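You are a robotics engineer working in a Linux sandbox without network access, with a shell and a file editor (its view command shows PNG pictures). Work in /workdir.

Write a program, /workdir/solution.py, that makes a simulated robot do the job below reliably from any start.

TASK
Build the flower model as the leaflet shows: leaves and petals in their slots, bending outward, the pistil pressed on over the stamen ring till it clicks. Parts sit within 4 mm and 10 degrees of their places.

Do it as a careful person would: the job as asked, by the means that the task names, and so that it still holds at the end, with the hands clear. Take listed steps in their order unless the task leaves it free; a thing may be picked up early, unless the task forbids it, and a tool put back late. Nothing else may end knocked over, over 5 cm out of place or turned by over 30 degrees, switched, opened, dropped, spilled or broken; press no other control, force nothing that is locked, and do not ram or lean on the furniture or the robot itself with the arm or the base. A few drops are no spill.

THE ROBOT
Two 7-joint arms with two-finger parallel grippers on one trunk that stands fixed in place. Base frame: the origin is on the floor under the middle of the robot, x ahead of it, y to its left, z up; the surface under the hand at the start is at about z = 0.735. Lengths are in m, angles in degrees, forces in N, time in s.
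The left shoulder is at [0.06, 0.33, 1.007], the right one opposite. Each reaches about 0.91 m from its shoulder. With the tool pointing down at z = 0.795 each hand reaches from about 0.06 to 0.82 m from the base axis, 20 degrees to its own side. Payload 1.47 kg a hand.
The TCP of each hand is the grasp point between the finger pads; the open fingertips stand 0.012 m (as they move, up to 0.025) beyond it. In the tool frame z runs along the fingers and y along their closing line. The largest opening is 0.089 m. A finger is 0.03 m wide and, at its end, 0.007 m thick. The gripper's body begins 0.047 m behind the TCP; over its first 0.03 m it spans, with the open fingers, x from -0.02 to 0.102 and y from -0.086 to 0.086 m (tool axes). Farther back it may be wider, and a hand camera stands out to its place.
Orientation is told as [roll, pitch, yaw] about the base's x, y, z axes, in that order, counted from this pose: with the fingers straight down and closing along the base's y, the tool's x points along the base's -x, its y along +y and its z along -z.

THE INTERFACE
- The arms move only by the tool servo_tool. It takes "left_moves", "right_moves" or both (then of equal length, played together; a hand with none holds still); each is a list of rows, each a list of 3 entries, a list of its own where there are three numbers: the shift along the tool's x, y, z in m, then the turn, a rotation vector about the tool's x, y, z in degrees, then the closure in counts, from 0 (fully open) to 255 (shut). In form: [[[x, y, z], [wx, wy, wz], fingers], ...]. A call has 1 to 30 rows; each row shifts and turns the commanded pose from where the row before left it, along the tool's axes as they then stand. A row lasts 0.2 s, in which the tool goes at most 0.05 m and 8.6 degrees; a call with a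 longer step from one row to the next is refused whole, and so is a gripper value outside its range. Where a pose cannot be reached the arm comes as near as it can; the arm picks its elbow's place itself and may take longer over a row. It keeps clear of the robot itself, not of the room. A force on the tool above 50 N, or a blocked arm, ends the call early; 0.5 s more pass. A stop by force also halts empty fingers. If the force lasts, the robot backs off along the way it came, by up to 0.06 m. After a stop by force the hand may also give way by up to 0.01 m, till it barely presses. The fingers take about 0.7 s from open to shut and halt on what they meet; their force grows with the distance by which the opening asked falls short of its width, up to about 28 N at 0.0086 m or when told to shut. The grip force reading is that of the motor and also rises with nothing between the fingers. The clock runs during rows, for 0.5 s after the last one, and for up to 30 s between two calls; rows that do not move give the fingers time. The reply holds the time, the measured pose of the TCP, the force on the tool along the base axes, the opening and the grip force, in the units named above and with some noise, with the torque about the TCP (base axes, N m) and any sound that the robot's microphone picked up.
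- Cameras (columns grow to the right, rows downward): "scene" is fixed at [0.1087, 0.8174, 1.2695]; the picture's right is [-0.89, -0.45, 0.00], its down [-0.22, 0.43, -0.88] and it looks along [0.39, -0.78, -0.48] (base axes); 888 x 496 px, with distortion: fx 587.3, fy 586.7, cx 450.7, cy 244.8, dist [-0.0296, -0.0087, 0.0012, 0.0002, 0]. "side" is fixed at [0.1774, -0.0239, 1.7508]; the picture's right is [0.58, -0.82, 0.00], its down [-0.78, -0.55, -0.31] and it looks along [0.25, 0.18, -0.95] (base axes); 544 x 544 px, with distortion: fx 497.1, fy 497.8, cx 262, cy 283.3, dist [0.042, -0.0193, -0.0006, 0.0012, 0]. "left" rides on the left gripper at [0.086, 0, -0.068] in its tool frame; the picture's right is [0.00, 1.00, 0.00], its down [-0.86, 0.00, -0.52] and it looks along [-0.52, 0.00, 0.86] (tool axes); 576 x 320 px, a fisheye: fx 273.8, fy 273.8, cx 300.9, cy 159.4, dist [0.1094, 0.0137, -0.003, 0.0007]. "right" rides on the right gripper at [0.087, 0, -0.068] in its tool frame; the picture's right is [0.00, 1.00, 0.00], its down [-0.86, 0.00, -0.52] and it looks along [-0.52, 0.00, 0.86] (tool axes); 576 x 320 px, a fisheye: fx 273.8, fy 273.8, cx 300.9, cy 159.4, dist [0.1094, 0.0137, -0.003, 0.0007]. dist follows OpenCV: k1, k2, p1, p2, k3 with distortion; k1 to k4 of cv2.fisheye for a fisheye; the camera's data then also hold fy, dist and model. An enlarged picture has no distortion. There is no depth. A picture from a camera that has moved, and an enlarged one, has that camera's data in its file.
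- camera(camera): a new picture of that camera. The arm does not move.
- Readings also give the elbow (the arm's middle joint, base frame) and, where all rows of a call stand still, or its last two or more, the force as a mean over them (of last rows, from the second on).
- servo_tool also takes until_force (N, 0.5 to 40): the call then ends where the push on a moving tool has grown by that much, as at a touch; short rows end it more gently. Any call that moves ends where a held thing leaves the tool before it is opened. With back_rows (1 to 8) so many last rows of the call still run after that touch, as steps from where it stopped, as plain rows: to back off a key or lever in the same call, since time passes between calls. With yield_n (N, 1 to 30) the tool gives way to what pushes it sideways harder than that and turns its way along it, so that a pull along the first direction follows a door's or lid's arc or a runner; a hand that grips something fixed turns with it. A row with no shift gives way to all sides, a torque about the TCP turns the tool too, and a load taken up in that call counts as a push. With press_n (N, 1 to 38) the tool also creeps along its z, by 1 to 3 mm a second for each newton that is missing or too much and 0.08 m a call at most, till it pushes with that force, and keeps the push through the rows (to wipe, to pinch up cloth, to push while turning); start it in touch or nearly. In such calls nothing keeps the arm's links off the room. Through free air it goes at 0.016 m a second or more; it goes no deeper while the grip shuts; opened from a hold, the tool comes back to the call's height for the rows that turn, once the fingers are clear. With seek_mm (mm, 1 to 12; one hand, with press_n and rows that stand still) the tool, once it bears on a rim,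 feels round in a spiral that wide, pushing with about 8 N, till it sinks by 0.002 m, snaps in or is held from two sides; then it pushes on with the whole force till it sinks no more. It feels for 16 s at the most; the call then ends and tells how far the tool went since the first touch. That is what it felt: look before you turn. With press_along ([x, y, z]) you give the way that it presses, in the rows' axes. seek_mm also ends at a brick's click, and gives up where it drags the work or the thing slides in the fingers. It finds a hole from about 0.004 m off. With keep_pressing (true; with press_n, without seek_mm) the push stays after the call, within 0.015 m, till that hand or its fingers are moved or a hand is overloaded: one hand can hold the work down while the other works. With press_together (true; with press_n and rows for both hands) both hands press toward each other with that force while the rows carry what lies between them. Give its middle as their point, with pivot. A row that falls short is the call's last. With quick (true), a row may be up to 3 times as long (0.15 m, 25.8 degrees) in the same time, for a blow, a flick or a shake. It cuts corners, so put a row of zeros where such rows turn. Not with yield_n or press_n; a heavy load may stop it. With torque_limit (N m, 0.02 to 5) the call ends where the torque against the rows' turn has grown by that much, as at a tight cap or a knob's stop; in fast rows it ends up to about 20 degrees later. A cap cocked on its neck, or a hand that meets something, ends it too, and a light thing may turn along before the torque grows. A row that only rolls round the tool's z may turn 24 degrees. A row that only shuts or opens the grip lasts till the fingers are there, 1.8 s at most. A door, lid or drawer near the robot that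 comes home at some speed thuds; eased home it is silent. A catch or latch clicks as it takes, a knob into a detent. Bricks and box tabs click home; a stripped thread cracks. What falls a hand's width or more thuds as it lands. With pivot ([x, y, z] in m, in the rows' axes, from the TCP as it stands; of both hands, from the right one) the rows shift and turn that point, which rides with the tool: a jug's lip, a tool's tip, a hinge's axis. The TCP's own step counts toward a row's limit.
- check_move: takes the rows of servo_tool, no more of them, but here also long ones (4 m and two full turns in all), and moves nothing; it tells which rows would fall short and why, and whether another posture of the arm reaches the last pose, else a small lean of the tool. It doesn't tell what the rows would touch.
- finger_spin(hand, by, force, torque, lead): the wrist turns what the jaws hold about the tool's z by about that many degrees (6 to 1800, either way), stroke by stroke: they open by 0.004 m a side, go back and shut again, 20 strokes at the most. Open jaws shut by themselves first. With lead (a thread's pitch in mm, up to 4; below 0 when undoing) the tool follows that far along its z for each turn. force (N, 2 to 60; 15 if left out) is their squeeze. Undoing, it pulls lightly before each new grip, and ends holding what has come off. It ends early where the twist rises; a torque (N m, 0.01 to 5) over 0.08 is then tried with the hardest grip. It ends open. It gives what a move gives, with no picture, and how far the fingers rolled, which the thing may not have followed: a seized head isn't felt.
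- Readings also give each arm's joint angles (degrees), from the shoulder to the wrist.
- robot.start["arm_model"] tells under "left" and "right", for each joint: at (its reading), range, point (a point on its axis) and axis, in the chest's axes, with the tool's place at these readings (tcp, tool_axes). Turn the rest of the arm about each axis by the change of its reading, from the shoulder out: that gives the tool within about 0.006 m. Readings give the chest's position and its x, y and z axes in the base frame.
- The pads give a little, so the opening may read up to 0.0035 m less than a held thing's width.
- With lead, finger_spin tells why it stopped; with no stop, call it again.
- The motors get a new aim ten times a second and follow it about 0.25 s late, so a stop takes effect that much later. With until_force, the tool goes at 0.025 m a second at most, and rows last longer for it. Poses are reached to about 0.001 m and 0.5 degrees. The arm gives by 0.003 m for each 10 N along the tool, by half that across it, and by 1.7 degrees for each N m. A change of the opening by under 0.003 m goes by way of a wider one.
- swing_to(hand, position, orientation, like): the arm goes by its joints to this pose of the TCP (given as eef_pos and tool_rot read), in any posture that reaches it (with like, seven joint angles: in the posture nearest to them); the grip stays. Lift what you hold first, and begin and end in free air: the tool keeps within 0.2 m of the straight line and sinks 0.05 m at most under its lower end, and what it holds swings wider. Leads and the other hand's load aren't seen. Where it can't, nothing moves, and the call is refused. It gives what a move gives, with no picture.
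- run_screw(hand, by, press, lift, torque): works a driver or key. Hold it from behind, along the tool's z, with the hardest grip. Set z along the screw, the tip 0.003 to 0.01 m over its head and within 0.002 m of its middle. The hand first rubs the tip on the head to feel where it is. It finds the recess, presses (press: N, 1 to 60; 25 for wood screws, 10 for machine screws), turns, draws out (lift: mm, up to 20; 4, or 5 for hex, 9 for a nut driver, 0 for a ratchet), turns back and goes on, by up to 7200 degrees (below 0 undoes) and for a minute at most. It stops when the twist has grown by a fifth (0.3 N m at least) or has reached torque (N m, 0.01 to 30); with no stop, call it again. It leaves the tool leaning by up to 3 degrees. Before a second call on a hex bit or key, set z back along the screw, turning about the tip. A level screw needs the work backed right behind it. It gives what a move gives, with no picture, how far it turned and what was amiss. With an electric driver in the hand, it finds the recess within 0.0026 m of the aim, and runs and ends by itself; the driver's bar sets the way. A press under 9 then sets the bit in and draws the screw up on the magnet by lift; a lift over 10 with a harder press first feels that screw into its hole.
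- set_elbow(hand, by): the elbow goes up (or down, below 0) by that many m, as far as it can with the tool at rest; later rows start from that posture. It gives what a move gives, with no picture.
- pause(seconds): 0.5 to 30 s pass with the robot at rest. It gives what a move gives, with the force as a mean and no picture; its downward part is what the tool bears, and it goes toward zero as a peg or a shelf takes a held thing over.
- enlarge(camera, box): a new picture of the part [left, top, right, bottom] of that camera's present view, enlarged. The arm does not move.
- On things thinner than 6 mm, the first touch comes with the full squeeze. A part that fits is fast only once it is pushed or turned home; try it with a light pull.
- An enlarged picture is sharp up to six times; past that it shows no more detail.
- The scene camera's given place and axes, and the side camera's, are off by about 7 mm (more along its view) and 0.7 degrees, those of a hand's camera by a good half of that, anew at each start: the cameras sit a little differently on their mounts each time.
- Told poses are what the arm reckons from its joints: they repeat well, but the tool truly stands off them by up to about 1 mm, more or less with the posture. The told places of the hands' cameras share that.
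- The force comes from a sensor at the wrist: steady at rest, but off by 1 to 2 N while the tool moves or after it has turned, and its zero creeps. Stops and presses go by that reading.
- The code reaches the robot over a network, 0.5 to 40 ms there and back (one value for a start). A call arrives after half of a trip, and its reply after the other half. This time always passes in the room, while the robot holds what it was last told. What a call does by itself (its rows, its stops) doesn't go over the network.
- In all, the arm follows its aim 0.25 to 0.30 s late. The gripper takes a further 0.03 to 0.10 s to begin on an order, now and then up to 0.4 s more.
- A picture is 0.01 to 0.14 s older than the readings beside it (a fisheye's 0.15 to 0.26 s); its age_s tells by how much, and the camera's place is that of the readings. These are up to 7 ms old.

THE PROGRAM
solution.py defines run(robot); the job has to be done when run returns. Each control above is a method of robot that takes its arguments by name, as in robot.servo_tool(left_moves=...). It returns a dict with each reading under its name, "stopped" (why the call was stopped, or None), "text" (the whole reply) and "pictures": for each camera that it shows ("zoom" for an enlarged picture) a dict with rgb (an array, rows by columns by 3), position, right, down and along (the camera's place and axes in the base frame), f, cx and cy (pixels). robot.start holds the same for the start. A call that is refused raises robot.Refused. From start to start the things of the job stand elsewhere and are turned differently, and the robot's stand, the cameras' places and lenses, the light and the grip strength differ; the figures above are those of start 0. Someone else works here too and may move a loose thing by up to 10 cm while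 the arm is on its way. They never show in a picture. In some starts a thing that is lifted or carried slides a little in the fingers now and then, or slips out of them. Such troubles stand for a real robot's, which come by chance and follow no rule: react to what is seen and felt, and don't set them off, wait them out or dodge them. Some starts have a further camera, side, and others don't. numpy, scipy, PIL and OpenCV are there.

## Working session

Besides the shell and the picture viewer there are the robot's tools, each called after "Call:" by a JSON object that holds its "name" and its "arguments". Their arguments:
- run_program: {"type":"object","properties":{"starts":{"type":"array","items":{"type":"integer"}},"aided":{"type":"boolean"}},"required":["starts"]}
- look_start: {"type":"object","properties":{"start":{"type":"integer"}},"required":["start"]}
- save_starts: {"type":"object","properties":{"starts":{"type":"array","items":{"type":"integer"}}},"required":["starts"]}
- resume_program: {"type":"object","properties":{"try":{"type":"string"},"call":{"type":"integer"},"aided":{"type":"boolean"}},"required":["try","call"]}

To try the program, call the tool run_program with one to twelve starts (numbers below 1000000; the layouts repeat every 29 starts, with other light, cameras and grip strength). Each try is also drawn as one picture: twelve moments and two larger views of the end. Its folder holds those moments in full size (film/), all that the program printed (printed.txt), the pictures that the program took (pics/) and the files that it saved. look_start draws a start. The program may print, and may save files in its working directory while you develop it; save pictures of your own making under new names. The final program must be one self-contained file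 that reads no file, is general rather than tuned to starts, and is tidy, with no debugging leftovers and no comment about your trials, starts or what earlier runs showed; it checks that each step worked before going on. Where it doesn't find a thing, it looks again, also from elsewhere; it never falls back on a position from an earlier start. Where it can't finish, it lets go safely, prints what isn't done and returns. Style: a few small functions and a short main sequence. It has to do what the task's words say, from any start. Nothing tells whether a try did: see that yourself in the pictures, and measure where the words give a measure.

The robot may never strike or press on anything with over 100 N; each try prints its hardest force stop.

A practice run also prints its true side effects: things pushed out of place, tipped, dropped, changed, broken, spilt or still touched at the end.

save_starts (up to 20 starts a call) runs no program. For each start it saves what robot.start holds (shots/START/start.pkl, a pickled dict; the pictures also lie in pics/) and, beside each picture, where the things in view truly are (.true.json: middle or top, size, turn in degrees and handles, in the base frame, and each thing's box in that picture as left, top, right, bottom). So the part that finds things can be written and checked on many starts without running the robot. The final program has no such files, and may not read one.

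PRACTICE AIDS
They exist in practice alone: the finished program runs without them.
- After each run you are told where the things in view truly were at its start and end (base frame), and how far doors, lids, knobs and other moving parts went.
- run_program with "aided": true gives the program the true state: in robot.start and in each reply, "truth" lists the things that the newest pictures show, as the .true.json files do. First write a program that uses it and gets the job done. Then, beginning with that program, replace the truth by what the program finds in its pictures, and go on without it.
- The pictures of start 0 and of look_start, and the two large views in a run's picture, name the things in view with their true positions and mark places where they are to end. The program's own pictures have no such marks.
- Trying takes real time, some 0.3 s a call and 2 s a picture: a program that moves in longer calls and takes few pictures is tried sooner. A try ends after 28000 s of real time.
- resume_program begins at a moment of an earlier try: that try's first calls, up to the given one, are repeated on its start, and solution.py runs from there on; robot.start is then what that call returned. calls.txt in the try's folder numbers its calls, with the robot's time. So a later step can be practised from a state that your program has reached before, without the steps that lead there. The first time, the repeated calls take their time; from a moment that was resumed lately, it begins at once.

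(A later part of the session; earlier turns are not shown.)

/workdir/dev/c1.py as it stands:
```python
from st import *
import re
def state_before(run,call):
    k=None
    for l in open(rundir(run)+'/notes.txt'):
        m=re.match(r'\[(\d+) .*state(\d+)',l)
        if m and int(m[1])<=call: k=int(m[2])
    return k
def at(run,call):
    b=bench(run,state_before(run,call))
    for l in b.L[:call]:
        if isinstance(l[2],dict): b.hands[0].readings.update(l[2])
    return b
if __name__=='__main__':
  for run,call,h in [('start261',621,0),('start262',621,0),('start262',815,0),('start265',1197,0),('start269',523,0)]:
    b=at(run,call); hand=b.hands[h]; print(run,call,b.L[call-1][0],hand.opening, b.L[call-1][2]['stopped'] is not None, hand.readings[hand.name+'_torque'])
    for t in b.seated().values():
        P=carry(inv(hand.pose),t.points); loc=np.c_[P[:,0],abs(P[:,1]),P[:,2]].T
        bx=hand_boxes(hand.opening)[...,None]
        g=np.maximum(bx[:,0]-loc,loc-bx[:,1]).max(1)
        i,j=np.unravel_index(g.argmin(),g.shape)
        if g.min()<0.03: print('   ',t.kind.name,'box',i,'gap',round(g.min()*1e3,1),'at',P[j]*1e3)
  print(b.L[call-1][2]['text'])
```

View /tmp/a.png

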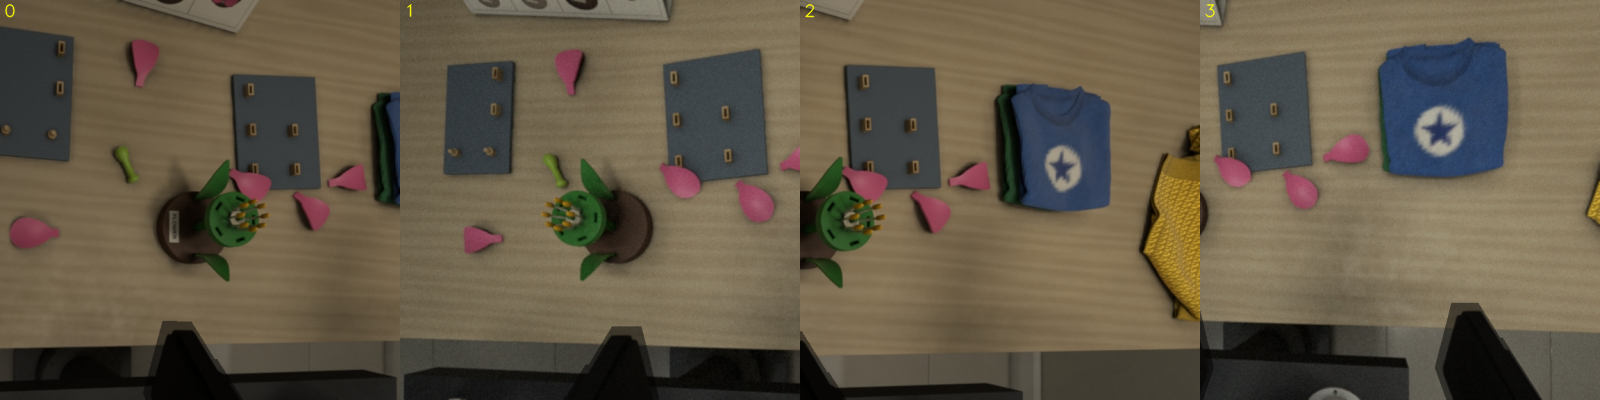

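```bash
cd /workdir; ls; ls runs | tail -20; cat src/4_finding.py src/6_bench.py
```

```text
build.sh
dev
pics
runs
shots
solution.py
src
src_v2
src_v3
src_v4
src_v5
src_v6
start0
tools_list.py
tools_list2.py
016_start322
016_start323
016_start324
016_start325
016_start327
016_start328
016_start329
016_start331
017_start333
017_start334
017_start335
017_start336
017_start337
017_start338
017_start339
017_start340
017_start341
017_start342
017_start343
017_start344


# ---------------------------------------------------------------- finding things

ON_TABLE = slack((0.01, 0.01, 0.0003), (0.01, 0.01, 8))
LOOSE = slack(0.01, 15)


def grid(step, heights):
    """Points over the work area, indexed by x, y and height."""
    axes = np.arange(0.2, 1.05, step), np.arange(-0.72, 0.72, step), TABLE + np.array(heights)
    return np.stack(np.meshgrid(*axes, indexing="ij"), -1)


def spots(kind, views, known):
    """Places that show a kind's colour where no known thing is, the likeliest first."""
    def support(points, fill=1):
        total = count = 0
        for view, clear, share in zip(views, ranges, shares):
            pixels, depths = view.project(points)
            seen = sample(clear, pixels) > depths
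            total, count = total + seen * np.sqrt(sample(share, pixels).clip(0, fill)), count + seen
        return total / np.maximum(count, 1.4)

    colour = next(iter(kind.looks))
    ranges = [view.clear_range(None, known) for view in views]
    shares = [cv2.GaussianBlur(np.float32((view.field(colour) < 0) & (view.clear_range(colour, known) > 0)),
                               (0, 0), kind.girth * view.focal / (view.pose[2, 3] - TABLE))
              for view in views]
    points = grid(0.008, [kind.heart[2]] if kind is STAND else np.arange(0.015, 0.2, 0.02)).reshape(-1, 3)
    around = np.mgrid[-8:9, -8:9, -4:16].reshape(3, -1).T * 0.002 * (1, 1, kind is not STAND)
    x, y, z = points.T
    score = support(points, kind.fill) * (x < 0.95) * (1 - 2.5 * (x - 0.45) ** 2 - y ** 2) * (1 - 2 * (z - TABLE))
    while score.max() > 0.08:
        near = points[score.argmax()] + around
        score[norm(points - points[score.argmax()], axis=1) < 0.045] = 0
        yield near[np.argmax(support(near) * (1 - 0.2 * near[:, 2]))]


def recognise(kind, spot, views, known):
    """The best fit of a kind of thing at a spot, and its match."""
    def posed(frame):
        return pose(spot) @ frame @ pose(-np.array(kind.heart))

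    def overlap(guess):
        thing.pose = guess
        return sum(seen.overlap() for seen in sightings)

    def refined(guess):
        thing.pose = guess
        fit(sightings, {thing: ON_TABLE if kind is STAND else LOOSE}, views[0].focal / 60)
        return match(sightings), thing.pose

    thing = Thing(kind, posed(np.eye(4)))
    sightings = sight(thing, views, known)
    guesses = [posed(turn("z", yaw) @ rest) for rest in kind.rests for yaw in range(0, 360, 20)]
    best = (0, thing.pose)
    for tried, guess in enumerate(sorted(guesses, key=overlap, reverse=True)[:16]):
        best = max(best, refined(guess), key=lambda result: result[0])
        if best[0] > 0.96 - 0.01 * tried:
            break
    return settled(Thing(kind, best[1])), best[0]


def settled(thing):
    """The anthers look the same either way up: the hub is the low end, if there is room for it."""
    if thing.kind is not RING:
        return thing
    twin = Thing(RING, thing.pose @ pose(2 * np.array(RING.heart)) @ turn("x", 180))
    return min(thing, twin, key=lambda ring: (ring.points[:, 2].min() < TABLE - 0.008, ring.middle[2]))


def supported(thing, known):
    """Whether a thing rests on the table, on something low or on the stand, as no printed picture does."""
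    near_stand = any(other.kind is STAND and norm((other.middle - thing.middle)[:2]) < 0.11 for other in known)
    return -0.012 < thing.foot - TABLE < (0.2 if near_stand else 0.05) and thing.middle[0] < 0.95


def find(kind, views, known, least_match=0.79):
    """One more thing of a kind, or None."""
    best, best_match = None, least_match
    for _, spot in zip(range(8), spots(kind, views, known)):
        showing = [view for view in views if sample(view.range, view.project(spot[None])[0])]
        thing, quality = recognise(kind, spot, showing or views, known)
        if quality > best_match and supported(thing, known):
            best, best_match = thing, quality
        if best_match > 0.85:
            break
    return best and Thing(kind, raised(best.pose, max(TABLE + MM - best.foot, 0) * (kind is not STAND)))


def traced(things, views):
    """The new pose of the first of some things that have been moved across the table as one."""
    shifts = np.arange(-0.12, 0.125, 0.01)
    turns = np.array([about(things[0].pose[:3, 3], turn("z", yaw)) for yaw in range(0, 360, 12)])
    moves = np.concatenate([pose((x, y, 0)) @ turns for x, y in product(shifts, shifts)])
    score = 0
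    for thing, view in product(things, views):
        for colour, mesh in thing.kind.looks.items():
            points = carry(thing.pose, mesh.points[::len(mesh.points) // 29])
            moved = np.einsum("mij,pj->mpi", moves[:, :3, :3], points) + moves[:, None, :3, 3]
            score = score + (sample(view.field(colour), view.project(moved)[0]) < 0).mean(1)
    return moves[score.argmax()] @ things[0].pose


def filled(mask, least, outline=cv2.convexHull):
    """The large patches of a mask, each filled out to its outline."""
    image = np.zeros(mask.shape, np.uint8)
    mask = np.uint8(ndimage.binary_opening(mask, iterations=2))
    for rim in cv2.findContours(mask, cv2.RETR_EXTERNAL, cv2.CHAIN_APPROX_SIMPLE)[0]:
        if cv2.contourArea(rim) > least:
            cv2.fillConvexPoly(image, np.int32(np.round(outline(rim))), 1)
    return image > 0


def votes(views, points, colour):
    """For each view: 1 where points show a colour, -1 where not, 0 where a hand or part covers them."""
    def image(view):
        parts = np.any([view.mask(name) for name in ("pink", "green", "lime", "orange")], 0)
        return np.where(view.mask(colour), 1, parts - 1) * (view.range > 0)

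    return np.array([sample(image(view), view.project(points)[0]) for view in views])


def leaflet_points(top, paper):
    """The leaflet as a slope that rises from the front edge of the paper seen on the table."""
    front = paper.argmax(0)
    edge = paper.any(0) & (abs(np.roll(front, 3) - np.roll(front, -3)) < 4)
    rise = np.arange(0, 0.3, 0.007)[:, None, None] * (0.45, 0, 0.89)
    return (top[front[edge], edge][::2] + rise).reshape(-1, 3)


def clutter(views):
    """Points on the boards, their sockets, the shirts and the leaflet; and roomy spots of table."""
    def show(points, colour):
        cast = votes(views, points, colour)
        return (cast.min(0) >= 0) & (cast.max(0) > 0)

    top, board, socket, shirt = np.moveaxis(grid(0.003, (0, 0.008, 0.02, 0.045)), 2, 0)
    shirts = ndimage.binary_dilation(filled(show(shirt, "deep blue"), 300), iterations=5)
    boards = filled(show(board, "blue") & ~shirts, 900, lambda rim: cv2.boxPoints(cv2.minAreaRect(rim)))
    sockets = ndimage.binary_erosion(boards, iterations=3) & show(socket, "wood")
    behind = (top[..., 0] > 0.6) & (abs(top[..., 1]) < 0.5) & ~boards
    table = filled(show(top, "wood"), 5000)
    paper = behind & table & (votes(views, top, "paper").max(0) > 0)
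    paper = filled(ndimage.binary_closing(paper), 2000)
    room = ndimage.distance_transform_edt(np.pad(table & ~(boards | shirts | paper), 1))[1:-1, 1:-1]
    return (np.r_[board[boards], socket[sockets], shirt[shirts][::3], leaflet_points(top, paper)],
            top[::7, ::7][room[::7, ::7] * 0.003 > 0.078])


# ---------------------------------------------------------------- keeping track

VANTAGES = ((0.45, 0.22), (0.56, 0.2), (0.36, 0.4))
STEADY = slack((0.002, 0.002, 0.0002), (0.01, 0.01, 0.7))
IN_HAND = slack(0.004, 4)
SHAKE = slack(0.0007, 0.08)


class Bench:
    """The two hands, and what is known of the things on the table."""

    def __init__(self, robot):
        readings = dict(robot.start)
        self.hands = [Hand(robot, name, readings) for name in ("left", "right")]
        self.stand = Thing(STAND, np.eye(4))
        self.clutter = self.roomy = None
        self.parts, self.tried = [], []
        self.calibrated = self.clicked = False

    @property
    def things(self):
        return [self.stand] + self.parts

    def seated(self):
        """The parts that are in place, by their seats. The pistil counts once it has clicked."""
        return {seat: part for seat, part in product(SEATS, self.parts)
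                if seat.holds(part, self.stand) and (self.clicked or part.kind is not PISTIL)}

    def loose(self):
        return [part for part in self.parts if part not in self.seated().values()]

    def empty_seats(self):
        return [seat for seat in SEATS if seat not in self.seated()]

    def obstacles(self, but, leeway=0):
        return Obstacles(np.concatenate([self.clutter] + [t.points for t in self.things if t not in but]), leeway)

    def free_places(self, lane, parts):
        """A few handy spots of bare table for one of the parts, off the lane that is kept for the stand."""
        taken = np.concatenate([thing.points[::5, :2] for thing in self.things if [thing] != parts])
        free = self.roomy[(cdist(self.roomy[:, :2], taken).min(1) > 0.075) & (self.roomy[:, 0] > 0.35)
                          & (cdist(self.roomy, lane).min(1) > 0.18)]
        if not len(free):
            raise Setback("no free place on the table")
        wishes = [(x, y * side) for x, y in ((0.44, 0.28), (0.38, 0.15), (0.58, 0.15)) for side in (1, -1)]
        return free[np.unique(cdist(wishes, free[:, :2]).argmin(1))]

    def doubt(self, frame):
        """A cost for trying again what has just been tried."""
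        return sum(1.5 for other in self.tried if alike(frame, other, 0.025, 25))

    def other(self, hand):
        return self.hands[hand is self.hands[0]]

    def shift_stand(self, frame):
        for thing in (*self.seated().values(), self.stand):
            thing.pose = frame @ inv(self.stand.pose) @ thing.pose

    def look(self, radius, *targets):
        """Views of balls about some points from each hand, once the arms have come to rest."""
        self.hands[0].call("pause", seconds=1.2)
        views = [View(hand.enlarge(hand.zoom_box(np.array(target), radius)), hand)
                 for target, hand in product(targets, self.hands)]
        for view, hand in product(views, self.hands):
            view.hide(hand)
        return views

    def overview(self, x, y):
        """Views of the whole work area from high above it."""
        for hand in sorted(self.hands, key=lambda hand: hand.side * hand.pose[1, 3]):
            eye, target = (x, y * hand.side, 1.35), (x + 0.01, 0.77 * y * hand.side, TABLE)
            hand.swing(hand.viewpoint(eye, target, (1, 0, 0)))
            if hand.closure:
                hand.grip(WIDEST)
        for hand in self.hands:
            if hand.table_colour is None:
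                hand.learn_table_colour()
        columns = np.linspace(y + 0.04, -y - 0.04, 2 if y < 0.3 else 3)
        return self.look(0.34, *[(x + 0.14, column, TABLE) for column in columns])

    def park(self, hand):
        """Takes a hand out of the way, to where it sees the stand from the side."""
        aside = hand.viewpoint((0.4, 0.5 * hand.side, 1.13), self.stand.middle, (0, 0, -1))
        if not alike(hand.pose, aside, 0.02, 10):
            hand.swing(aside)

    def sight_fingers(self):
        """Finds how each camera sits on its hand from the open fingertips."""
        sightings = []
        for hand in self.hands:
            hand.mount.pose = np.eye(4)
            seen = sight(Thing(FINGERS, hand.pose), [View(hand.enlarge([160, 170, 440, 320]), hand)])
            fit(seen, {hand.mount: slack(0.005, 0.3)}, 60)
            sightings += seen
        return sightings

    def settle_stand(self, views, fingers):
        """Fits the stand and what sits on it, and with `fingers` the cameras' mounts; gives the match."""
        before, riders = self.stand.pose, self.parts
        free = {self.stand: ON_TABLE} | {view.shake: SHAKE for view in views}
        free |= {hand.mount: slack(0.004, 0.5) for hand in self.hands if fingers}
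        seen = sight(self.stand, views, riders)
        fit(seen + fingers, free, 30)
        for part in riders:
            part.pose = self.stand.pose @ inv(before) @ part.pose
        self.parts = [part for part in riders if not self.follow({part: LOOSE}, views, 12)]
        note("riders", [(inv(self.stand.pose @ seat.pose) @ part.pose)[2, 3].round(4).item() for seat, part in self.seated().items()])
        for seat, part in self.seated().items():
            part.pose = seat.goal_for(part, self.stand)
        note("stand", self.stand.pose[:3, 3], np.degrees(np.arctan2(*self.stand.pose[1::-1, 0])), match(seen))
        return match(seen)

    def follow(self, free, views, reach=25):
        """Fits things anew. Gives those that no view shows well: they keep their poses."""
        before = {thing: thing.pose for thing in free}
        sightings = [sight(thing, views, self.things) for thing in free]
        fit(sum(sightings, []), free | {view.shake: SHAKE for view in views}, reach)
        note("follow", [(t.kind.name, np.round(t.middle * 1e3, 1).tolist(), [f"{s.matched:.0f}/{s.expected:.0f}" for s in seen]) for t, seen in zip(free, sightings)], sightings)
        lost = [thing for thing, seen in zip(free, sightings) if max(match([one]) for one in seen) < 0.65]
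        for thing in lost:
            thing.pose = before[thing]
        return lost

    def survey(self, vantage):
        """Looks the table over from above, and the stand from above and from both sides."""
        tiles = self.overview(*VANTAGES[vantage % len(VANTAGES)])
        fingers = [] if self.calibrated else self.sight_fingers()
        self.parts = list(self.seated().values())
        self.locate_stand(tiles)
        centre = self.stand.pose[:3, 3] + (0, 0, 0.09)
        views = self.look(0.12, centre)
        for hand in self.hands:
            self.park(hand)
        if self.settle_stand(views + self.look(0.12, centre), fingers) < 0.75:
            raise Setback("the stand is not where it seemed to be")
        self.calibrated = True
        for kind in (PETAL, PISTIL, LEAF, RING):
            for _ in range(count(SEATS, kind) - count(self.parts, kind)):
                self.parts += filter(None, [find(kind, tiles, self.things)])
        self.clutter, self.roomy = clutter(tiles)
        note("survey", [(p.kind.name, np.round(p.middle * 1e3).astype(int).tolist()) for p in self.loose()], "seated", [SEATS.index(s) for s in self.seated()], self)

    def locate_stand(self, tiles):
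        """Finds the stand at first, and again if it has been moved."""
        if self.calibrated:
            guess = Thing(STAND, self.stand.pose)
            seen = sight(guess, tiles, self.parts)
            fit(seen, {guess: STEADY}, 8)
            if match(seen) > 0.8:
                return
        found = find(STAND, tiles, [], least_match=0.79 if self.parts else 0.45)
        if not (found or self.parts):
            raise Setback("the stand is not in sight")
        self.shift_stand(found.pose if found else traced(self.things, tiles))

    def measure(self, thing, reach=20):
        """Takes a close look at a thing with both cameras."""
        if self.follow({thing: ON_TABLE if thing is self.stand else LOOSE}, self.look(0.08, thing.middle), reach):
            raise Setback(f"the {thing.kind.name} is not where it should be")

    def inspect(self, part):
        """Takes a close look at the stand and a part that is held at it."""
        views = self.look(0.1, (2 * part.middle + self.stand.middle) / 3)
        if self.stand in self.follow({part: IN_HAND, self.stand: STEADY}, views, 20):
            raise Setback("the stand has moved")


def count(items, kind):
    return sum(item.kind is kind for item in items)
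```

```bash
cd /workdir; cat dev/sv.py; cat runs/017_start339/printed.txt | tail -30; cat runs/017_start339/notes.txt | tail -60 | cut -c1-250
```

```text
from c1 import *
S.note=lambda *a:None
def tiles_of(b):
    idx=[i for i in range(b.call) if b.L[i][0]=='enlarge' and b.L[i][1]['box']!=[160,170,440,320]][-8:]
    return idx
Q=[]; rec=S.recognise
def r2(*a):
    o=rec(*a); Q.append((round(o[1],2),np.round(o[0].middle,2).tolist())); return o
S.recognise=r2
if __name__=='__main__':
  for a in sys.argv[1:]:
    run,k=a.split(','); b=bench(run,int(k)); V=views_at(b,tiles_of(b)[:4]); b.parts=list(b.seated().values()); print(a)
    for kind in (PETAL, PISTIL, LEAF, RING):
        for _ in range(count(SEATS, kind) - count(b.parts, kind)):
            Q.clear(); t=find(kind,V,b.things); b.parts+=[t]*(t is not None)
            if t is None: print('  ',kind.name,t is not None,Q)
  mont([v.p['rgb']//np.uint8(1+(v.range==0))[...,None] for v in V],'/tmp/a.png',cols=4,size=400)
Setback: stopped in row 15 (left hand): the held thing left the tool
Setback: stopped in row 15 (left hand): the held thing left the tool
Setback: no pistil is in sight
Setback: no pistil is in sight
Setback: no pistil is in sight
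Setback: no pistil is in sight
Setback: no pistil is in sight
Not done: pistil of step 4, petal of step 5, petal of step 5, petal of step 5, petal of step 6, petal of step 6
[260 500.7]    cost 2.5
[264 503.6] follow [('stamen ring', [451.4, -7.4, 998.9], ['63/64', '39/42'])] f17
[264 503.6]    seat 2 in hand [-0.7, -0.9, -2.0][0.0, -2.2, 0.0] gap 15.0
[269 511.4] follow [('stamen ring', [451.1, -6.3, 904.1], ['63/63', '42/42']), ('stand', [451.9, -6.4, 802.5], ['37/38', '0/0', '80/82', '23/23'])] f18
[269 511.4]    hover [0.7, -0.1, 28.2][-0.3, 0.2, -134.8]
[271 520.2]    left to go [0.149, -0.433, -0.314] [0.0, -0.1, 0.1]
[274 521.9] follow [('stamen ring', [451.6, -6.1, 875.5], ['59/60', '42/44']), ('stand', [451.9, -6.6, 802.4], ['36/36', '0/0', '79/80', '23/23'])] f19
[274 521.9]    sits [0.3, -0.5, -0.4][0.1, -0.2, -135.0]
[293 543.2] follow [('leaf', [379.2, -6.3, 794.7], ['32/32', '31/31', '43/46', '43/46'])] f20
[293 543.2] follow [('leaf', [523.0, -5.8, 794.9], ['32/32', '31/31', '41/42', '41/42'])] f21
[293 543.2] follow [('stamen ring', [450.4, -6.6, 876.0], ['59/60', '59/59', '51/52', '53/55'])] f22
[293 543.2] riders [0.0, 0.0003, 0.0002]
[293 543.2] stand [0.451, -0.006, 0.735] -179.7 0.98
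[293 543.2] survey [('petal', [540, -126, 741]), ('petal', [494, -261, 739]), ('petal', [433, 288, 739]), ('petal', [559, -352, 739]), ('petal', [752, 92, 739]), ('pistil', [735, 227, 772])] seated [0, 1, 2] state7
[293 543.2] take left pistil [0.735, 0.227, 0.772] w=0.019 way=(-5, 0, 0, 10) tilt=5 open=0.033 skew=None direct=True
[299 562.4] follow [('pistil', [733.3, 225.9, 777.3], ['38/39', '41/42'])] f23
[299 562.4]    shift [-1.6, -0.6, 5.3] 3.0
[302 569.5]    width 0.018 [-0.3, 0.0, 0.0]
[303 572.5]    cost 0.027
[304 572.5]    >> every row is in reach
[304 572.5]    convey [0.14, 0.33]
[306 577.1]    >> heard: thud
[306 577.1]    >> stopped in row 15 (left hand): the held thing left the tool; the commanded pose is now the measured one
[306 577.1] SETBACK stopped in row 15 (left hand): the held thing left the tool
[324 596.1] follow [('leaf', [379.1, -6.8, 794.7], ['32/32', '32/32', '42/46', '44/46'])] f24
[324 596.1] follow [('leaf', [523.0, -6.1, 794.9], ['31/32', '32/32', '42/42', '42/42'])] f25
[324 596.1] follow [('stamen ring', [450.4, -6.8, 876.2], ['60/60', '59/59', '51/52', '55/56'])] f26
[324 596.1] riders [-0.0, 0.0002, 0.0003]
[324 596.1] stand [0.451, -0.007, 0.735] -179.6 0.989
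[324 596.1] survey [('petal', [539, -126, 741]), ('petal', [494, -260, 739]), ('petal', [433, 287, 739]), ('petal', [559, -351, 739]), ('petal', [751, 92, 739])] seated [0, 1, 2] state8
[324 596.1] SETBACK no pistil is in sight
[339 619.1] follow [('leaf', [379.0, -6.2, 793.8], ['28/28', '28/28', '41/45', '42/45'])] f27
[339 619.1] follow [('leaf', [523.3, -5.6, 794.7], ['31/32', '31/31', '42/42', '41/42'])] f28
[339 619.1] follow [('stamen ring', [450.8, -6.7, 875.6], ['30/30', '43/43', '51/52', '52/53'])] f29
[339 619.1] riders [-0.001, 0.0002, -0.0003]
[339 619.1] stand [0.451, -0.006, 0.735] -179.7 0.985
[339 619.1] survey [('petal', [539, -126, 741]), ('petal', [493, -261, 740]), ('petal', [432, 287, 739]), ('petal', [559, -352, 739]), ('petal', [752, 91, 739])] seated [0, 1, 2] state9
[339 619.1] SETBACK no pistil is in sight
[356 643.7] follow [('leaf', [379.3, -6.7, 794.1], ['38/40', '36/39', '41/45', '42/45'])] f30
[356 643.7] follow [('leaf', [523.1, -5.9, 794.2], ['36/37', '34/34', '42/42', '41/42'])] f31
[356 643.7] follow [('stamen ring', [450.5, -7.1, 875.3], ['69/69', '68/69', '51/52', '52/53'])] f32
[356 643.7] riders [-0.0005, -0.0003, -0.0004]
[356 643.7] stand [0.451, -0.007, 0.735] -179.7 0.98
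[356 643.7] survey [('petal', [539, -126, 741]), ('petal', [494, -260, 739]), ('petal', [433, 287, 739]), ('petal', [559, -351, 739]), ('petal', [752, 91, 739])] seated [0, 1, 2] state10
[356 643.7] SETBACK no pistil is in sight
[371 666.9] follow [('leaf', [379.1, -6.6, 794.8], ['32/32', '31/31', '44/46', '43/46'])] f33
[371 666.9] follow [('leaf', [523.0, -6.0, 794.9], ['31/31', '30/31', '42/42', '41/42'])] f34
[371 666.9] follow [('stamen ring', [450.4, -7.0, 876.2], ['59/60', '59/59', '51/52', '53/53'])] f35
[371 666.9] riders [0.0001, 0.0003, 0.0003]
[371 666.9] stand [0.451, -0.007, 0.735] -179.7 0.984
[371 666.9] survey [('petal', [539, -126, 741]), ('petal', [494, -261, 740]), ('petal', [432, 287, 739]), ('petal', [559, -352, 739]), ('petal', [752, 91, 739])] seated [0, 1, 2] state11
[371 666.9] SETBACK no pistil is in sight
[386 696.4] follow [('leaf', [379.3, -6.4, 793.6], ['28/28', '28/28', '41/45', '43/45'])] f36
[386 696.4] follow [('leaf', [523.5, -5.9, 794.4], ['31/32', '31/31', '41/42', '41/42'])] f37
[386 696.4] follow [('stamen ring', [450.9, -6.7, 875.4], ['30/30', '42/42', '52/53', '54/54'])] f38
[386 696.4] riders [-0.0007, 0.0003, 0.0]
[386 696.4] stand [0.451, -0.007, 0.735] -179.7 0.984
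[386 696.4] survey [('petal', [539, -127, 741]), ('petal', [493, -261, 739]), ('petal', [432, 287, 739]), ('petal', [559, -353, 739]), ('petal', [752, 91, 739])] seated [0, 1, 2] state12
[386 696.4] SETBACK no pistil is in sight
[386 696.4] cpu 97.2
```

```bash
cd /workdir/dev; export OMP_NUM_THREADS=1; python sv.py start339,8 start339,9 start334,8 start334,9; cat ../src/1_shapes.py ../src/2_vision.py
```

```text
start339,8
   pistil False [(np.float64(0.68), [0.56, 0.12, 0.74]), (np.float64(0.33), [0.57, 0.11, 0.77]), (np.float64(0.4), [0.57, 0.13, 0.76]), (np.float64(0.44), [0.58, 0.13, 0.76]), (np.float64(0.5), [0.54, 0.11, 0.76]), (np.float64(0.47), [0.4, -0.01, 0.79]), (np.float64(0.41), [0.48, -0.01, 0.77]), (np.float64(0.26), [0.55, 0.14, 0.83])]
start339,9
   pistil False [(np.float64(0.61), [0.56, 0.12, 0.74]), (np.float64(0.3), [0.57, 0.13, 0.77]), (np.float64(0.42), [0.58, 0.13, 0.76]), (np.float64(0.47), [0.58, 0.13, 0.76]), (np.float64(0.25), [0.57, 0.08, 0.83]), (np.float64(0.53), [0.54, 0.11, 0.76]), (np.float64(0.13), [0.56, 0.13, 0.83]), (0, [0.47, -0.0, 0.75])]
start334,8
   pistil False [(np.float64(0.75), [0.48, 0.1, 0.74]), (np.float64(0.4), [0.49, 0.1, 0.76]), (np.float64(0.51), [0.5, 0.11, 0.77]), (np.float64(0.27), [0.42, -0.1, 0.79]), (np.float64(0.21), [0.47, 0.11, 0.79]), (np.float64(0.1), [0.51, -0.1, 0.76]), (np.float64(0.32), [0.48, -0.0, 0.94]), (np.float64(0.49), [0.46, 0.1, 0.77])]
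start334,9
   pistil False [(np.float64(0.77), [0.48, 0.1, 0.74]), (np.float64(0.34), [0.49, 0.09, 0.77]), (np.float64(0.31), [0.42, -0.09, 0.78]), (np.float64(0.41), [0.5, 0.11, 0.77]), (np.float64(0.48), [0.5, 0.11, 0.76]), (np.float64(0.24), [0.42, -0.1, 0.85]), (np.float64(0.55), [0.46, 0.1, 0.77]), (np.float64(0.12), [0.51, -0.1, 0.76])]
"""Builds the flower model: two leaves, the stamen ring, the pistil, then five petals.

The hand cameras find each part by fitting its outline. A planner picks a grip that suits both
the part as it lies and its seat; where there is none, the part is first laid down handier.
Poses are 4 x 4 matrices in the base frame. Shapes are in mm, all other lengths in m.
"""
from contextlib import suppress
from dataclasses import dataclass, replace
from itertools import product

import cv2
import numpy as np
from numpy.linalg import inv, norm
from scipy import ndimage
from scipy.spatial import KDTree
from scipy.spatial.distance import cdist
from scipy.spatial.transform import Rotation

TABLE = 0.735
MM = 0.001


class Setback(Exception):
    """A step did not work out: look at the table again and plan anew."""


# ---------------------------------------------------------------- poses

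def pose(place=(0, 0, 0), axes=np.eye(3)):
    matrix = np.eye(4)
    matrix[:3, :3], matrix[:3, 3] = axes, place
    return matrix


def turn(axis, degrees):
    return pose(axes=Rotation.from_euler(axis, degrees, degrees=True).as_matrix())


def raised(frame, height):
    return pose((0, 0, height)) @ frame


def nudge(vector):
    return pose(vector[:3], Rotation.from_rotvec(vector[3:]).as_matrix())


def carry(frame, points):
    return points @ frame[:3, :3].T + frame[:3, 3]


def apart(a, b):
    """Distance and angle (degrees) between two poses."""
    cosine = (np.trace(a[:3, :3].T @ b[:3, :3]) - 1) / 2
    return norm(a[:3, 3] - b[:3, 3]), np.degrees(np.arccos(np.clip(cosine, -1, 1)))


def alike(a, b, distance, degrees):
    return np.less(apart(a, b), (distance, degrees)).all()


def between(a, b, share):
    spin = Rotation.from_matrix(a[:3, :3].T @ b[:3, :3]).as_rotvec()
    return pose(a[:3, 3] + share * (b - a)[:3, 3],
                a[:3, :3] @ Rotation.from_rotvec(share * spin).as_matrix())


def about(point, rotation):
    return pose(point) @ rotation @ pose(-point)


def unit(vector):
    return np.asarray(vector) / (norm(vector, axis=-1, keepdims=True) + 1e-12)


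# ---------------------------------------------------------------- shapes

class Mesh:
    """Closed tubes, each given as rings of points."""

    def __init__(self, *tubes):
        points, faces, count = [], [], 0
        for tube in tubes:
            caps = tube[[0, -1]].mean(1, keepdims=True) + 0 * tube[:2]
            tube = np.concatenate([caps[:1], tube, caps[1:]])
            here = count + np.arange(tube[..., 0].size).reshape(tube.shape[:2])
            beside = np.roll(here, -1, 1)
            faces.append(np.stack([here[:-1], beside[:-1], beside[1:], here[1:]], -1).reshape(-1, 4))
            points.append(tube.reshape(-1, 3))
            count += here.size
        self.points, self.faces = np.concatenate(points) * MM, np.concatenate(faces)
        self.middle = (self.points.min(0) + self.points.max(0)) / 2
        edges = np.stack([self.faces, np.roll(self.faces, -1, 1)], -1).reshape(-1, 2)
        key = edges.min(1) * count + edges.max(1)
        order = np.argsort(key, kind="stable")
        twins = np.flatnonzero(np.diff(key[order]) == 0)
        self.edges = edges[order[twins]]
        self.edge_faces = np.stack([order[twins], order[twins + 1]], 1) // 4


def lathe(profile, sides):
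    """A round tube from rows of (radius, z) or (radius, z, x of the ring's middle)."""
    angle = np.arange(sides) * 2 * np.pi / sides
    return np.array([np.c_[r * np.cos(angle) + sum(x), r * np.sin(angle), z + 0 * angle]
                     for r, z, *x in profile])


def blade(length, bend, cup, half_widths):
    """A leaf or petal: its tab stands on the origin and the blade bends toward +x."""
    along = np.linspace(0, 1, len(half_widths))
    chords = np.radians(np.polyval(bend, (along[1:] + along[:-1]) / 2))
    x = np.r_[0, 0, 0, np.cumsum(np.sin(chords)) * length * along[1]][:, None]
    z = np.r_[0, 6, 12, 12 + np.cumsum(np.cos(chords)) * length * along[1]][:, None]
    lean = np.r_[0, 0, np.radians(np.polyval(bend, along))][:, None]
    y = np.outer(np.r_[7, 7, half_widths], np.r_[np.linspace(-1, 1, 9), np.linspace(1, -1, 9)])
    out = np.repeat([1.9, -1.9], 9) - np.r_[0, 0, 0, np.polyval(cup, along[1:])][:, None] * y ** 2
    return np.stack([x + out * np.cos(lean), y, z - out * np.sin(lean)], -1)


def block(half_x, half_y, y, heights):
    run, side = np.linspace(-1, 1, 12, endpoint=False), np.ones(12)
    rim = np.c_[np.r_[run, side, -run, -side] * half_x, np.r_[-side, run, side, -run] * half_y + y]
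    return np.array([np.c_[rim, np.full(48, height)] for height in heights])


def eight(tube):
    return [carry(turn("z", angle), tube) for angle in range(0, 360, 45)]


PETAL_MESH = Mesh(blade(77.4, (-17.2, 13.8, 57.6, 0), (-0.0079, 0.005, 0.0091),
                        (7.0, 7.6, 9.9, 13.7, 16.4, 18.6, 20.7, 22.5, 24.0, 25.1, 25.6, 25.5, 24.4,
                         22.2, 18.6, 13.2, 2.0)))
LEAF_MESH = Mesh(blade(94.5, (-101.3, 108.0, 33.9, 0), (0.0044, 0.0113),
                       (7.0, 7.6, 9.9, 13.5, 15.6, 17.0, 17.9, 18.3, 18.2, 17.7, 16.6, 15.0, 12.9,
                        10.5, 7.8, 4.9, 1.9)))
PISTIL_MESH = Mesh(lathe([(7, 0), (9.1, 3), (10.2, 6), (10.9, 9), (10.8, 12), (10, 15), (9.1, 18),
                          (7.5, 22), (5.8, 26), (5.7, 32), (5.6, 39), (5.5, 46), (5.4, 53),
                          (7.3, 56), (9.3, 58.5), (9.6, 61), (9.3, 63), (7.3, 65), (1, 66)], 24))
ANTHERS = eight(lathe([(2.7, 29.4, 20), (3.6, 33.2, 20), (3.6, 39.5, 20), (1.7, 43, 20)], 10))
FILAMENTS = eight(lathe([(1.5, 2, 11), (1.5, 7, 16), (1.5, 18, 18), (1.5, 29.4, 20)], 6))
ANTHER_MESH = Mesh(*ANTHERS)
RING_MESH = Mesh(lathe([(12, 0), (12, 6)], 24), *ANTHERS, *FILAMENTS)
BASE_TOP, DISC_TOP, PEG_TOP = 24.8, 118.5, 134.8
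CROWN = lathe([(7.9, z) for z in np.linspace(BASE_TOP, 80.7, 8)]
              + [(13.9, 87.7), (19.9, 94.7), (26.8, 98.3), (33.8, 102), (40.7, 105.6), (43, 106.6)]
              + [(43, 112), (43, 117.4), (42.6, 118.2)] + [(r, DISC_TOP) for r in (41.8, 33, 25, 15, 3.9)]
              + [(3.9, 126), (3.9, PEG_TOP - 1), (2.9, PEG_TOP)], 48)
CROWN_MESH = Mesh(CROWN)
LABEL_MESH = Mesh(block(28, 9, -44, (BASE_TOP - 0.05, BASE_TOP)))
FINGER_MESH = Mesh(*(block(14, 0.8, y, np.linspace(0, 10, 6)) for y in (-45.3, 45.3)),
                   *(block(15, 3, y, np.linspace(0, 10.7, 6)) for y in (-49.1, 49.1)))
STAND_MESH = Mesh(CROWN, lathe([(66, 0), (66, 12)] + [(r, BASE_TOP) for r in (66, 55, 40, 25)], 48))


@dataclass(eq=False)
class Kind:
    """A sort of thing: its body, its shapes by colour, its fattest spot, and how it may lie.

    `fill` is the share that its colour has of the area within `girth` of that spot.
    """
    name: str
    body: Mesh
    looks: dict
    heart: tuple = (0, 0, 0)
    girth: float = 0
    rests: tuple = (np.eye(4),)
    symmetry: int = 1
    fill: float = 1

    @property
    def spins(self):
        return [turn("z", 360 * step / self.symmetry) for step in range(self.symmetry)]


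@dataclass(eq=False)
class Thing:
    kind: Kind
    pose: np.ndarray

    @property
    def middle(self):
        return carry(self.pose, self.kind.body.middle)

    @property
    def points(self):
        return carry(self.pose, self.kind.body.points)

    @property
    def foot(self):
        return self.points[:, 2].min()


def sunk_in(thing, points):
    """Which points are down in the slots of a thing, if it is the stand."""
    x, y, z = carry(inv(thing.pose), points).T / MM
    in_pot, in_disc = (z < BASE_TOP) & (np.hypot(x, y) < 66), (abs(z - 112) < 6.5) & (np.hypot(x, y) < 43)
    return (in_pot | in_disc) & (thing.kind is STAND)


def tipped(*angles):
    return tuple(turn("y", tilt) @ turn("z", roll) for tilt, roll in angles)


FINGERS = Kind("open fingers", FINGER_MESH, {"black": FINGER_MESH})
STAND = Kind("stand", STAND_MESH, {"green": CROWN_MESH, "white": LABEL_MESH}, (0, 0, 0.113), 0.03)
LEAF = Kind("leaf", LEAF_MESH, {"green": LEAF_MESH}, (0.009, 0, 0.057), 0.018,
            tipped((76, 48), (76, -48), (66, 0), (112, 180)))
RING = Kind("stamen ring", RING_MESH, {"orange": ANTHER_MESH}, (0, 0, 0.036), 0.024,
            tipped((0, 0), (77, -22.5)), 8, 0.06)
PISTIL = Kind("pistil", PISTIL_MESH, {"lime": PISTIL_MESH}, (0, 0, 0.03), 0.02,
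              tipped((0, 0), (92, 0)), 8)
PETAL = Kind("petal", PETAL_MESH, {"pink": PETAL_MESH}, (0.014, 0, 0.057), 0.013,
             tipped((66, 0), (115, 180), (76, 55), (76, -55)))


def finger_reach(opening):
    """How far the fingertips stand beyond the TCP: their linkage swings on an arc."""
    return np.sqrt(0.055 ** 2 - (opening / 2 - 0.009) ** 2) - 0.030


def hand_boxes(opening):
    """The +y half of the gripper as boxes (low corner, high corner); the finger's three come first."""
    gap, tip = opening / 2 / MM, finger_reach(opening) / MM
    return MM * np.array([
        ((-15.2, gap, tip - 40), (15.2, gap + 7, tip)),
        ((-8, gap + 6, tip - 45), (8, gap + 13, tip - 9)),
        ((-15, gap, -50), (15, gap + 19, tip - 40)),
        ((-9, gap, -50), (9, gap + 35, tip - 47)),
        ((-7, gap, -85), (7, np.interp(gap, (0, 24, 45), (53, 74, 87)), tip - 56)),
        ((-28, 0, -85), (28, 51, -47)), ((-38, 0, -160), (38, 51, -85)),
        ((-57, 0, -122), (-30, 17, -82)), ((74, 0, -100), (110, 14, -65)),
        ((35, 0, -128), (80, 8, -88)), ((-42, 0, -300), (42, 42, -160))])


def hand_corners(opening, margin=0):
    boxes = hand_boxes(opening) + np.array([[-margin], [margin]])
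    half = boxes[:, list(product((0, 1), repeat=3)), (0, 1, 2)]
    return np.concatenate([half, half * (1, -1, 1)])


# ---------------------------------------------------------------- pictures

# Hue, its spread (degrees) and least strength of each colour, counted from the table's colour.
COLOURS = {"pink": (-30, 35, 0.28), "green": (137, 33, 0.22), "lime": (110, 15, 0.33),
           "orange": (82, 14, 0.42), "blue": (-125, 30, 0.21), "deep blue": (-125, 30, 0.55)}
# Pale colours: their tint, and how far it may be off.
TINTS = {"white": (-0.11 - 0.11j, 0.14), "paper": (-0.1 - 0.1j, 0.1), "wood": (0.09 + 0.09j, 0.19)}
FAR = np.float32(9)
SHADING = 0.7
FAINT = 0.003
SHARP = 1.5


def sample(image, pixels, order=0, outside=0):
    return ndimage.map_coordinates(image, [pixels[..., 1], pixels[..., 0]], order=order, cval=outside)


class View:
    """An enlarged picture from a hand camera, its colours told relative to the table's."""

    def __init__(self, picture, hand):
        axes = np.column_stack([picture[axis] for axis in ("right", "down", "along")])
        self.told = pose(picture["position"], Rotation.from_matrix(axes).as_matrix())
        self.mount, self.shake = hand.mount, Thing(None, np.eye(4))
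        self.focal, self.centre = picture["f"], (picture["cx"], picture["cy"])
        self.light = cv2.GaussianBlur(np.float32(picture["rgb"] / hand.table_colour), (0, 0), 0.7)
        red, green, blue = np.log(self.light + 0.04).transpose(2, 0, 1)
        self.chroma = red - green + 1j * (green - blue)
        self.range = np.full(red.shape, FAR)
        self.fields = {}

    @property
    def pose(self):
        return self.told @ self.mount.pose @ self.shake.pose

    def project(self, points):
        """Pixels and depths of points."""
        local = carry(inv(self.pose), points)
        depths = np.maximum(local[..., 2], 0.005)
        return local[..., :2] / depths[..., None] * self.focal + self.centre, depths

    def hide(self, hand):
        """Marks what a gripper covers."""
        for pixels, depths in map(self.project, carry(hand.pose, hand_corners(hand.opening, MM))):
            if depths.min() > 0.01:
                cv2.fillConvexPoly(self.range, cv2.convexHull(np.int32(pixels)), 0)

    def mask(self, colour):
        if colour in TINTS:
            tint, spread = TINTS[colour]
            return (self.light[..., 1] > 0.3) & (abs(self.chroma - tint) < spread)
        if colour == "black":
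            return self.light.max(2) < 0.4
        hue, spread, least = COLOURS[colour]
        off = np.angle(self.chroma * np.exp(-1j * np.radians(hue)), deg=True)
        return (abs(off) < spread) & (abs(self.chroma) > least)

    def field(self, colour):
        """Distance in pixels to the border of a colour, below zero inside it."""
        if colour not in self.fields:
            mask = cv2.medianBlur(np.uint8(self.mask(colour)), 3)
            inner, outer = (cv2.distanceTransform(m, cv2.DIST_L2, 5) - 0.5 for m in (mask, 1 - mask))
            signed = np.clip(np.where(mask, -inner, outer), -90, 90)
            self.fields[colour] = cv2.GaussianBlur(signed, (0, 0), 0.8)
        return self.fields[colour]

    def edges(self, pixels, normals):
        """How far along their normals pixels lie beyond the nearest sharp edge, and how clear it is."""
        if not len(pixels):
            return np.zeros((2, 0))
        steps = np.arange(-5, 5.1, 0.5)
        spots = np.float32(pixels[:, None] + steps[:, None] * normals[:, None])
        across = cv2.remap(self.light, spots, None, cv2.INTER_CUBIC, borderMode=cv2.BORDER_REPLICATE)
        inner, change = unit(across[:, 4:5]), np.diff(across, axis=1)
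        change = norm(change - SHADING * inner * (change * inner).sum(2, keepdims=True), axis=2)
        middles = steps[1:] - 0.25
        peak = middles[np.argmax(change * np.exp(-middles ** 2 / 12), axis=1)]
        bump = change ** 2 * np.exp(-(middles - peak[:, None]) ** 2 / 2) + 1e-9
        contrast = bump.sum(1) / (across.mean((1, 2)) + 0.2) ** 2
        return -(bump @ middles) / bump.sum(1), contrast ** 2 / (contrast ** 2 + FAINT ** 2)

    def draw(self, mesh, frame):
        """The depth picture of a shape."""
        pixels, depths = self.project(carry(frame, mesh.points))
        quads, depths = np.int32(pixels * 16)[mesh.faces], depths[mesh.faces].mean(1)
        image = np.full_like(self.range, FAR)
        for face in np.argsort(-depths):
            cv2.fillConvexPoly(image, quads[face], depths[face], cv2.LINE_8, 4)
        return image

    def clear_range(self, colour, things):
        """How far each pixel sees before things cover it; things of the colour blind it."""
        clear = self.range
        for thing in things:
            clear = np.minimum(clear, self.draw(thing.kind.body, thing.pose) + 0.012)
            if colour in thing.kind.looks:
                clear[self.draw(thing.kind.looks[colour], thing.pose) < FAR] = 0
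        return cv2.erode(clear, np.ones((5, 5)))


class Sighting:
    """One coloured shape of a thing in a view, among other things that may cover it."""

    def __init__(self, view, thing, mesh, colour, others):
        self.view, self.thing, self.mesh, self.field = view, thing, mesh, view.field(colour)
        self.matched = self.expected = 0
        self.others = [other for other in others if other is not thing]
        self.range = view.clear_range(colour, self.others)
        if mesh is LABEL_MESH:
            self.range = np.minimum(self.range, view.draw(CROWN_MESH, thing.pose))

    def overlap(self):
        """The shape's visible pixels that have its colour, less those that have not."""
        return -np.sign(self.field[self.view.draw(self.mesh, self.thing.pose) < self.range]).sum()

    def outline(self):
        """The visible rim: its points, their outward normals in the picture, and their weights."""
        mesh, points = self.mesh, carry(self.thing.pose, self.mesh.points)
        pixels, depths = self.view.project(points)
        quads = pixels[mesh.faces]
        a, b = quads[:, 2] - quads[:, 0], quads[:, 3] - quads[:, 1]
        facing = np.sign(a[:, 0] * b[:, 1] - a[:, 1] * b[:, 0])[mesh.edge_faces]
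        rim = facing.prod(1) < 0
        edges = mesh.edges[rim]
        run = pixels[edges[:, 1]] - pixels[edges[:, 0]]
        normals = unit(run[:, ::-1] * (1, -1)) * facing[rim, :1]
        middles, beside = points[edges].mean(1), pixels[edges].mean(1) + 2 * normals
        keep = ((sample(self.view.draw(mesh, self.thing.pose), beside) == FAR)
                & (sample(self.range, beside) > depths[edges].mean(1)))
        for other in self.others[:1]:
            keep &= ~sunk_in(other, middles)
        return middles[keep], normals[keep], np.minimum(norm(run[keep], axis=1), 15) / 10

    def misfit(self, reach):
        """Distances from the rim to the edges in the picture, their weights, and their slopes.

        From afar the border of the colour leads to the edges; from close by the nearest edge counts.
        """
        view = self.view
        points, normals, lengths = self.outline()
        pixels, depths = view.project(points)
        inner, border, outer = (sample(self.field, pixels + k * normals, 1, 99) for k in (-1, 0, 1))
        agrees = (outer - inner > 0.8) & (outer < 99)
        if reach <= SHARP:
            border, agrees = 0 * border, 5
        beyond, clearness = view.edges(pixels - border[:, None] * normals, normals)
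        gaps = border + beyond
        close = (abs(gaps) < 1 + 0.3 * MM * view.focal / depths) & (clearness > 0.3) & (inner < 2)
        self.matched, self.expected = lengths @ close, lengths.sum()

        def slopes(about):
            axes = about[:3, None, :3].T
            moves = np.r_[axes + 0 * points, np.cross(axes, points - about[:3, 3])]
            return ((view.project(points + 1e-5 * moves)[0] - pixels) * normals).sum(2).T / 1e-5

        by_camera = -slopes(view.pose)
        return (gaps, lengths * clearness * agrees / (1 + (gaps / reach) ** 2) ** 2,
                {self.thing: slopes(self.thing.pose), view.mount: by_camera, view.shake: by_camera})


def sight(thing, views, others=()):
    return [Sighting(view, thing, mesh, colour, others)
            for view in views for colour, mesh in thing.kind.looks.items()]


def slack(shift, degrees):
    """How far a pose may be off along and about its own axes."""
    return np.r_[np.ones(3) * shift, np.ones(3) * np.radians(degrees)]


def fit(sightings, free, reach=25):
    """Moves the poses in `free` (thing: slack) till the rims lie on their colours' borders."""
    scale = np.concatenate(list(free.values()))
    total = np.zeros(len(scale))
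    for near in np.r_[np.geomspace(reach, 2.5, 9), [SHARP] * 4]:
        trust = 1 + near ** 2 / 8
        normal, pull = np.eye(len(scale)) * trust, total.copy()
        for seen in sightings:
            gaps, weights, slopes = seen.misfit(near)
            rows = np.hstack([slopes.get(thing, np.zeros((len(gaps), 6))) for thing in free]) * scale
            normal += rows.T @ (rows * weights[:, None])
            pull += rows.T @ (weights * gaps)
        step = -np.linalg.solve(normal, pull)
        total += step
        for thing, move in zip(free, (step * scale).reshape(-1, 6)):
            thing.pose = thing.pose @ nudge(move)


def match(sightings):
    """The share of the rims that the last fit found where it expected them."""
    return sum(s.matched for s in sightings) / max(sum(s.expected for s in sightings), 12)
```

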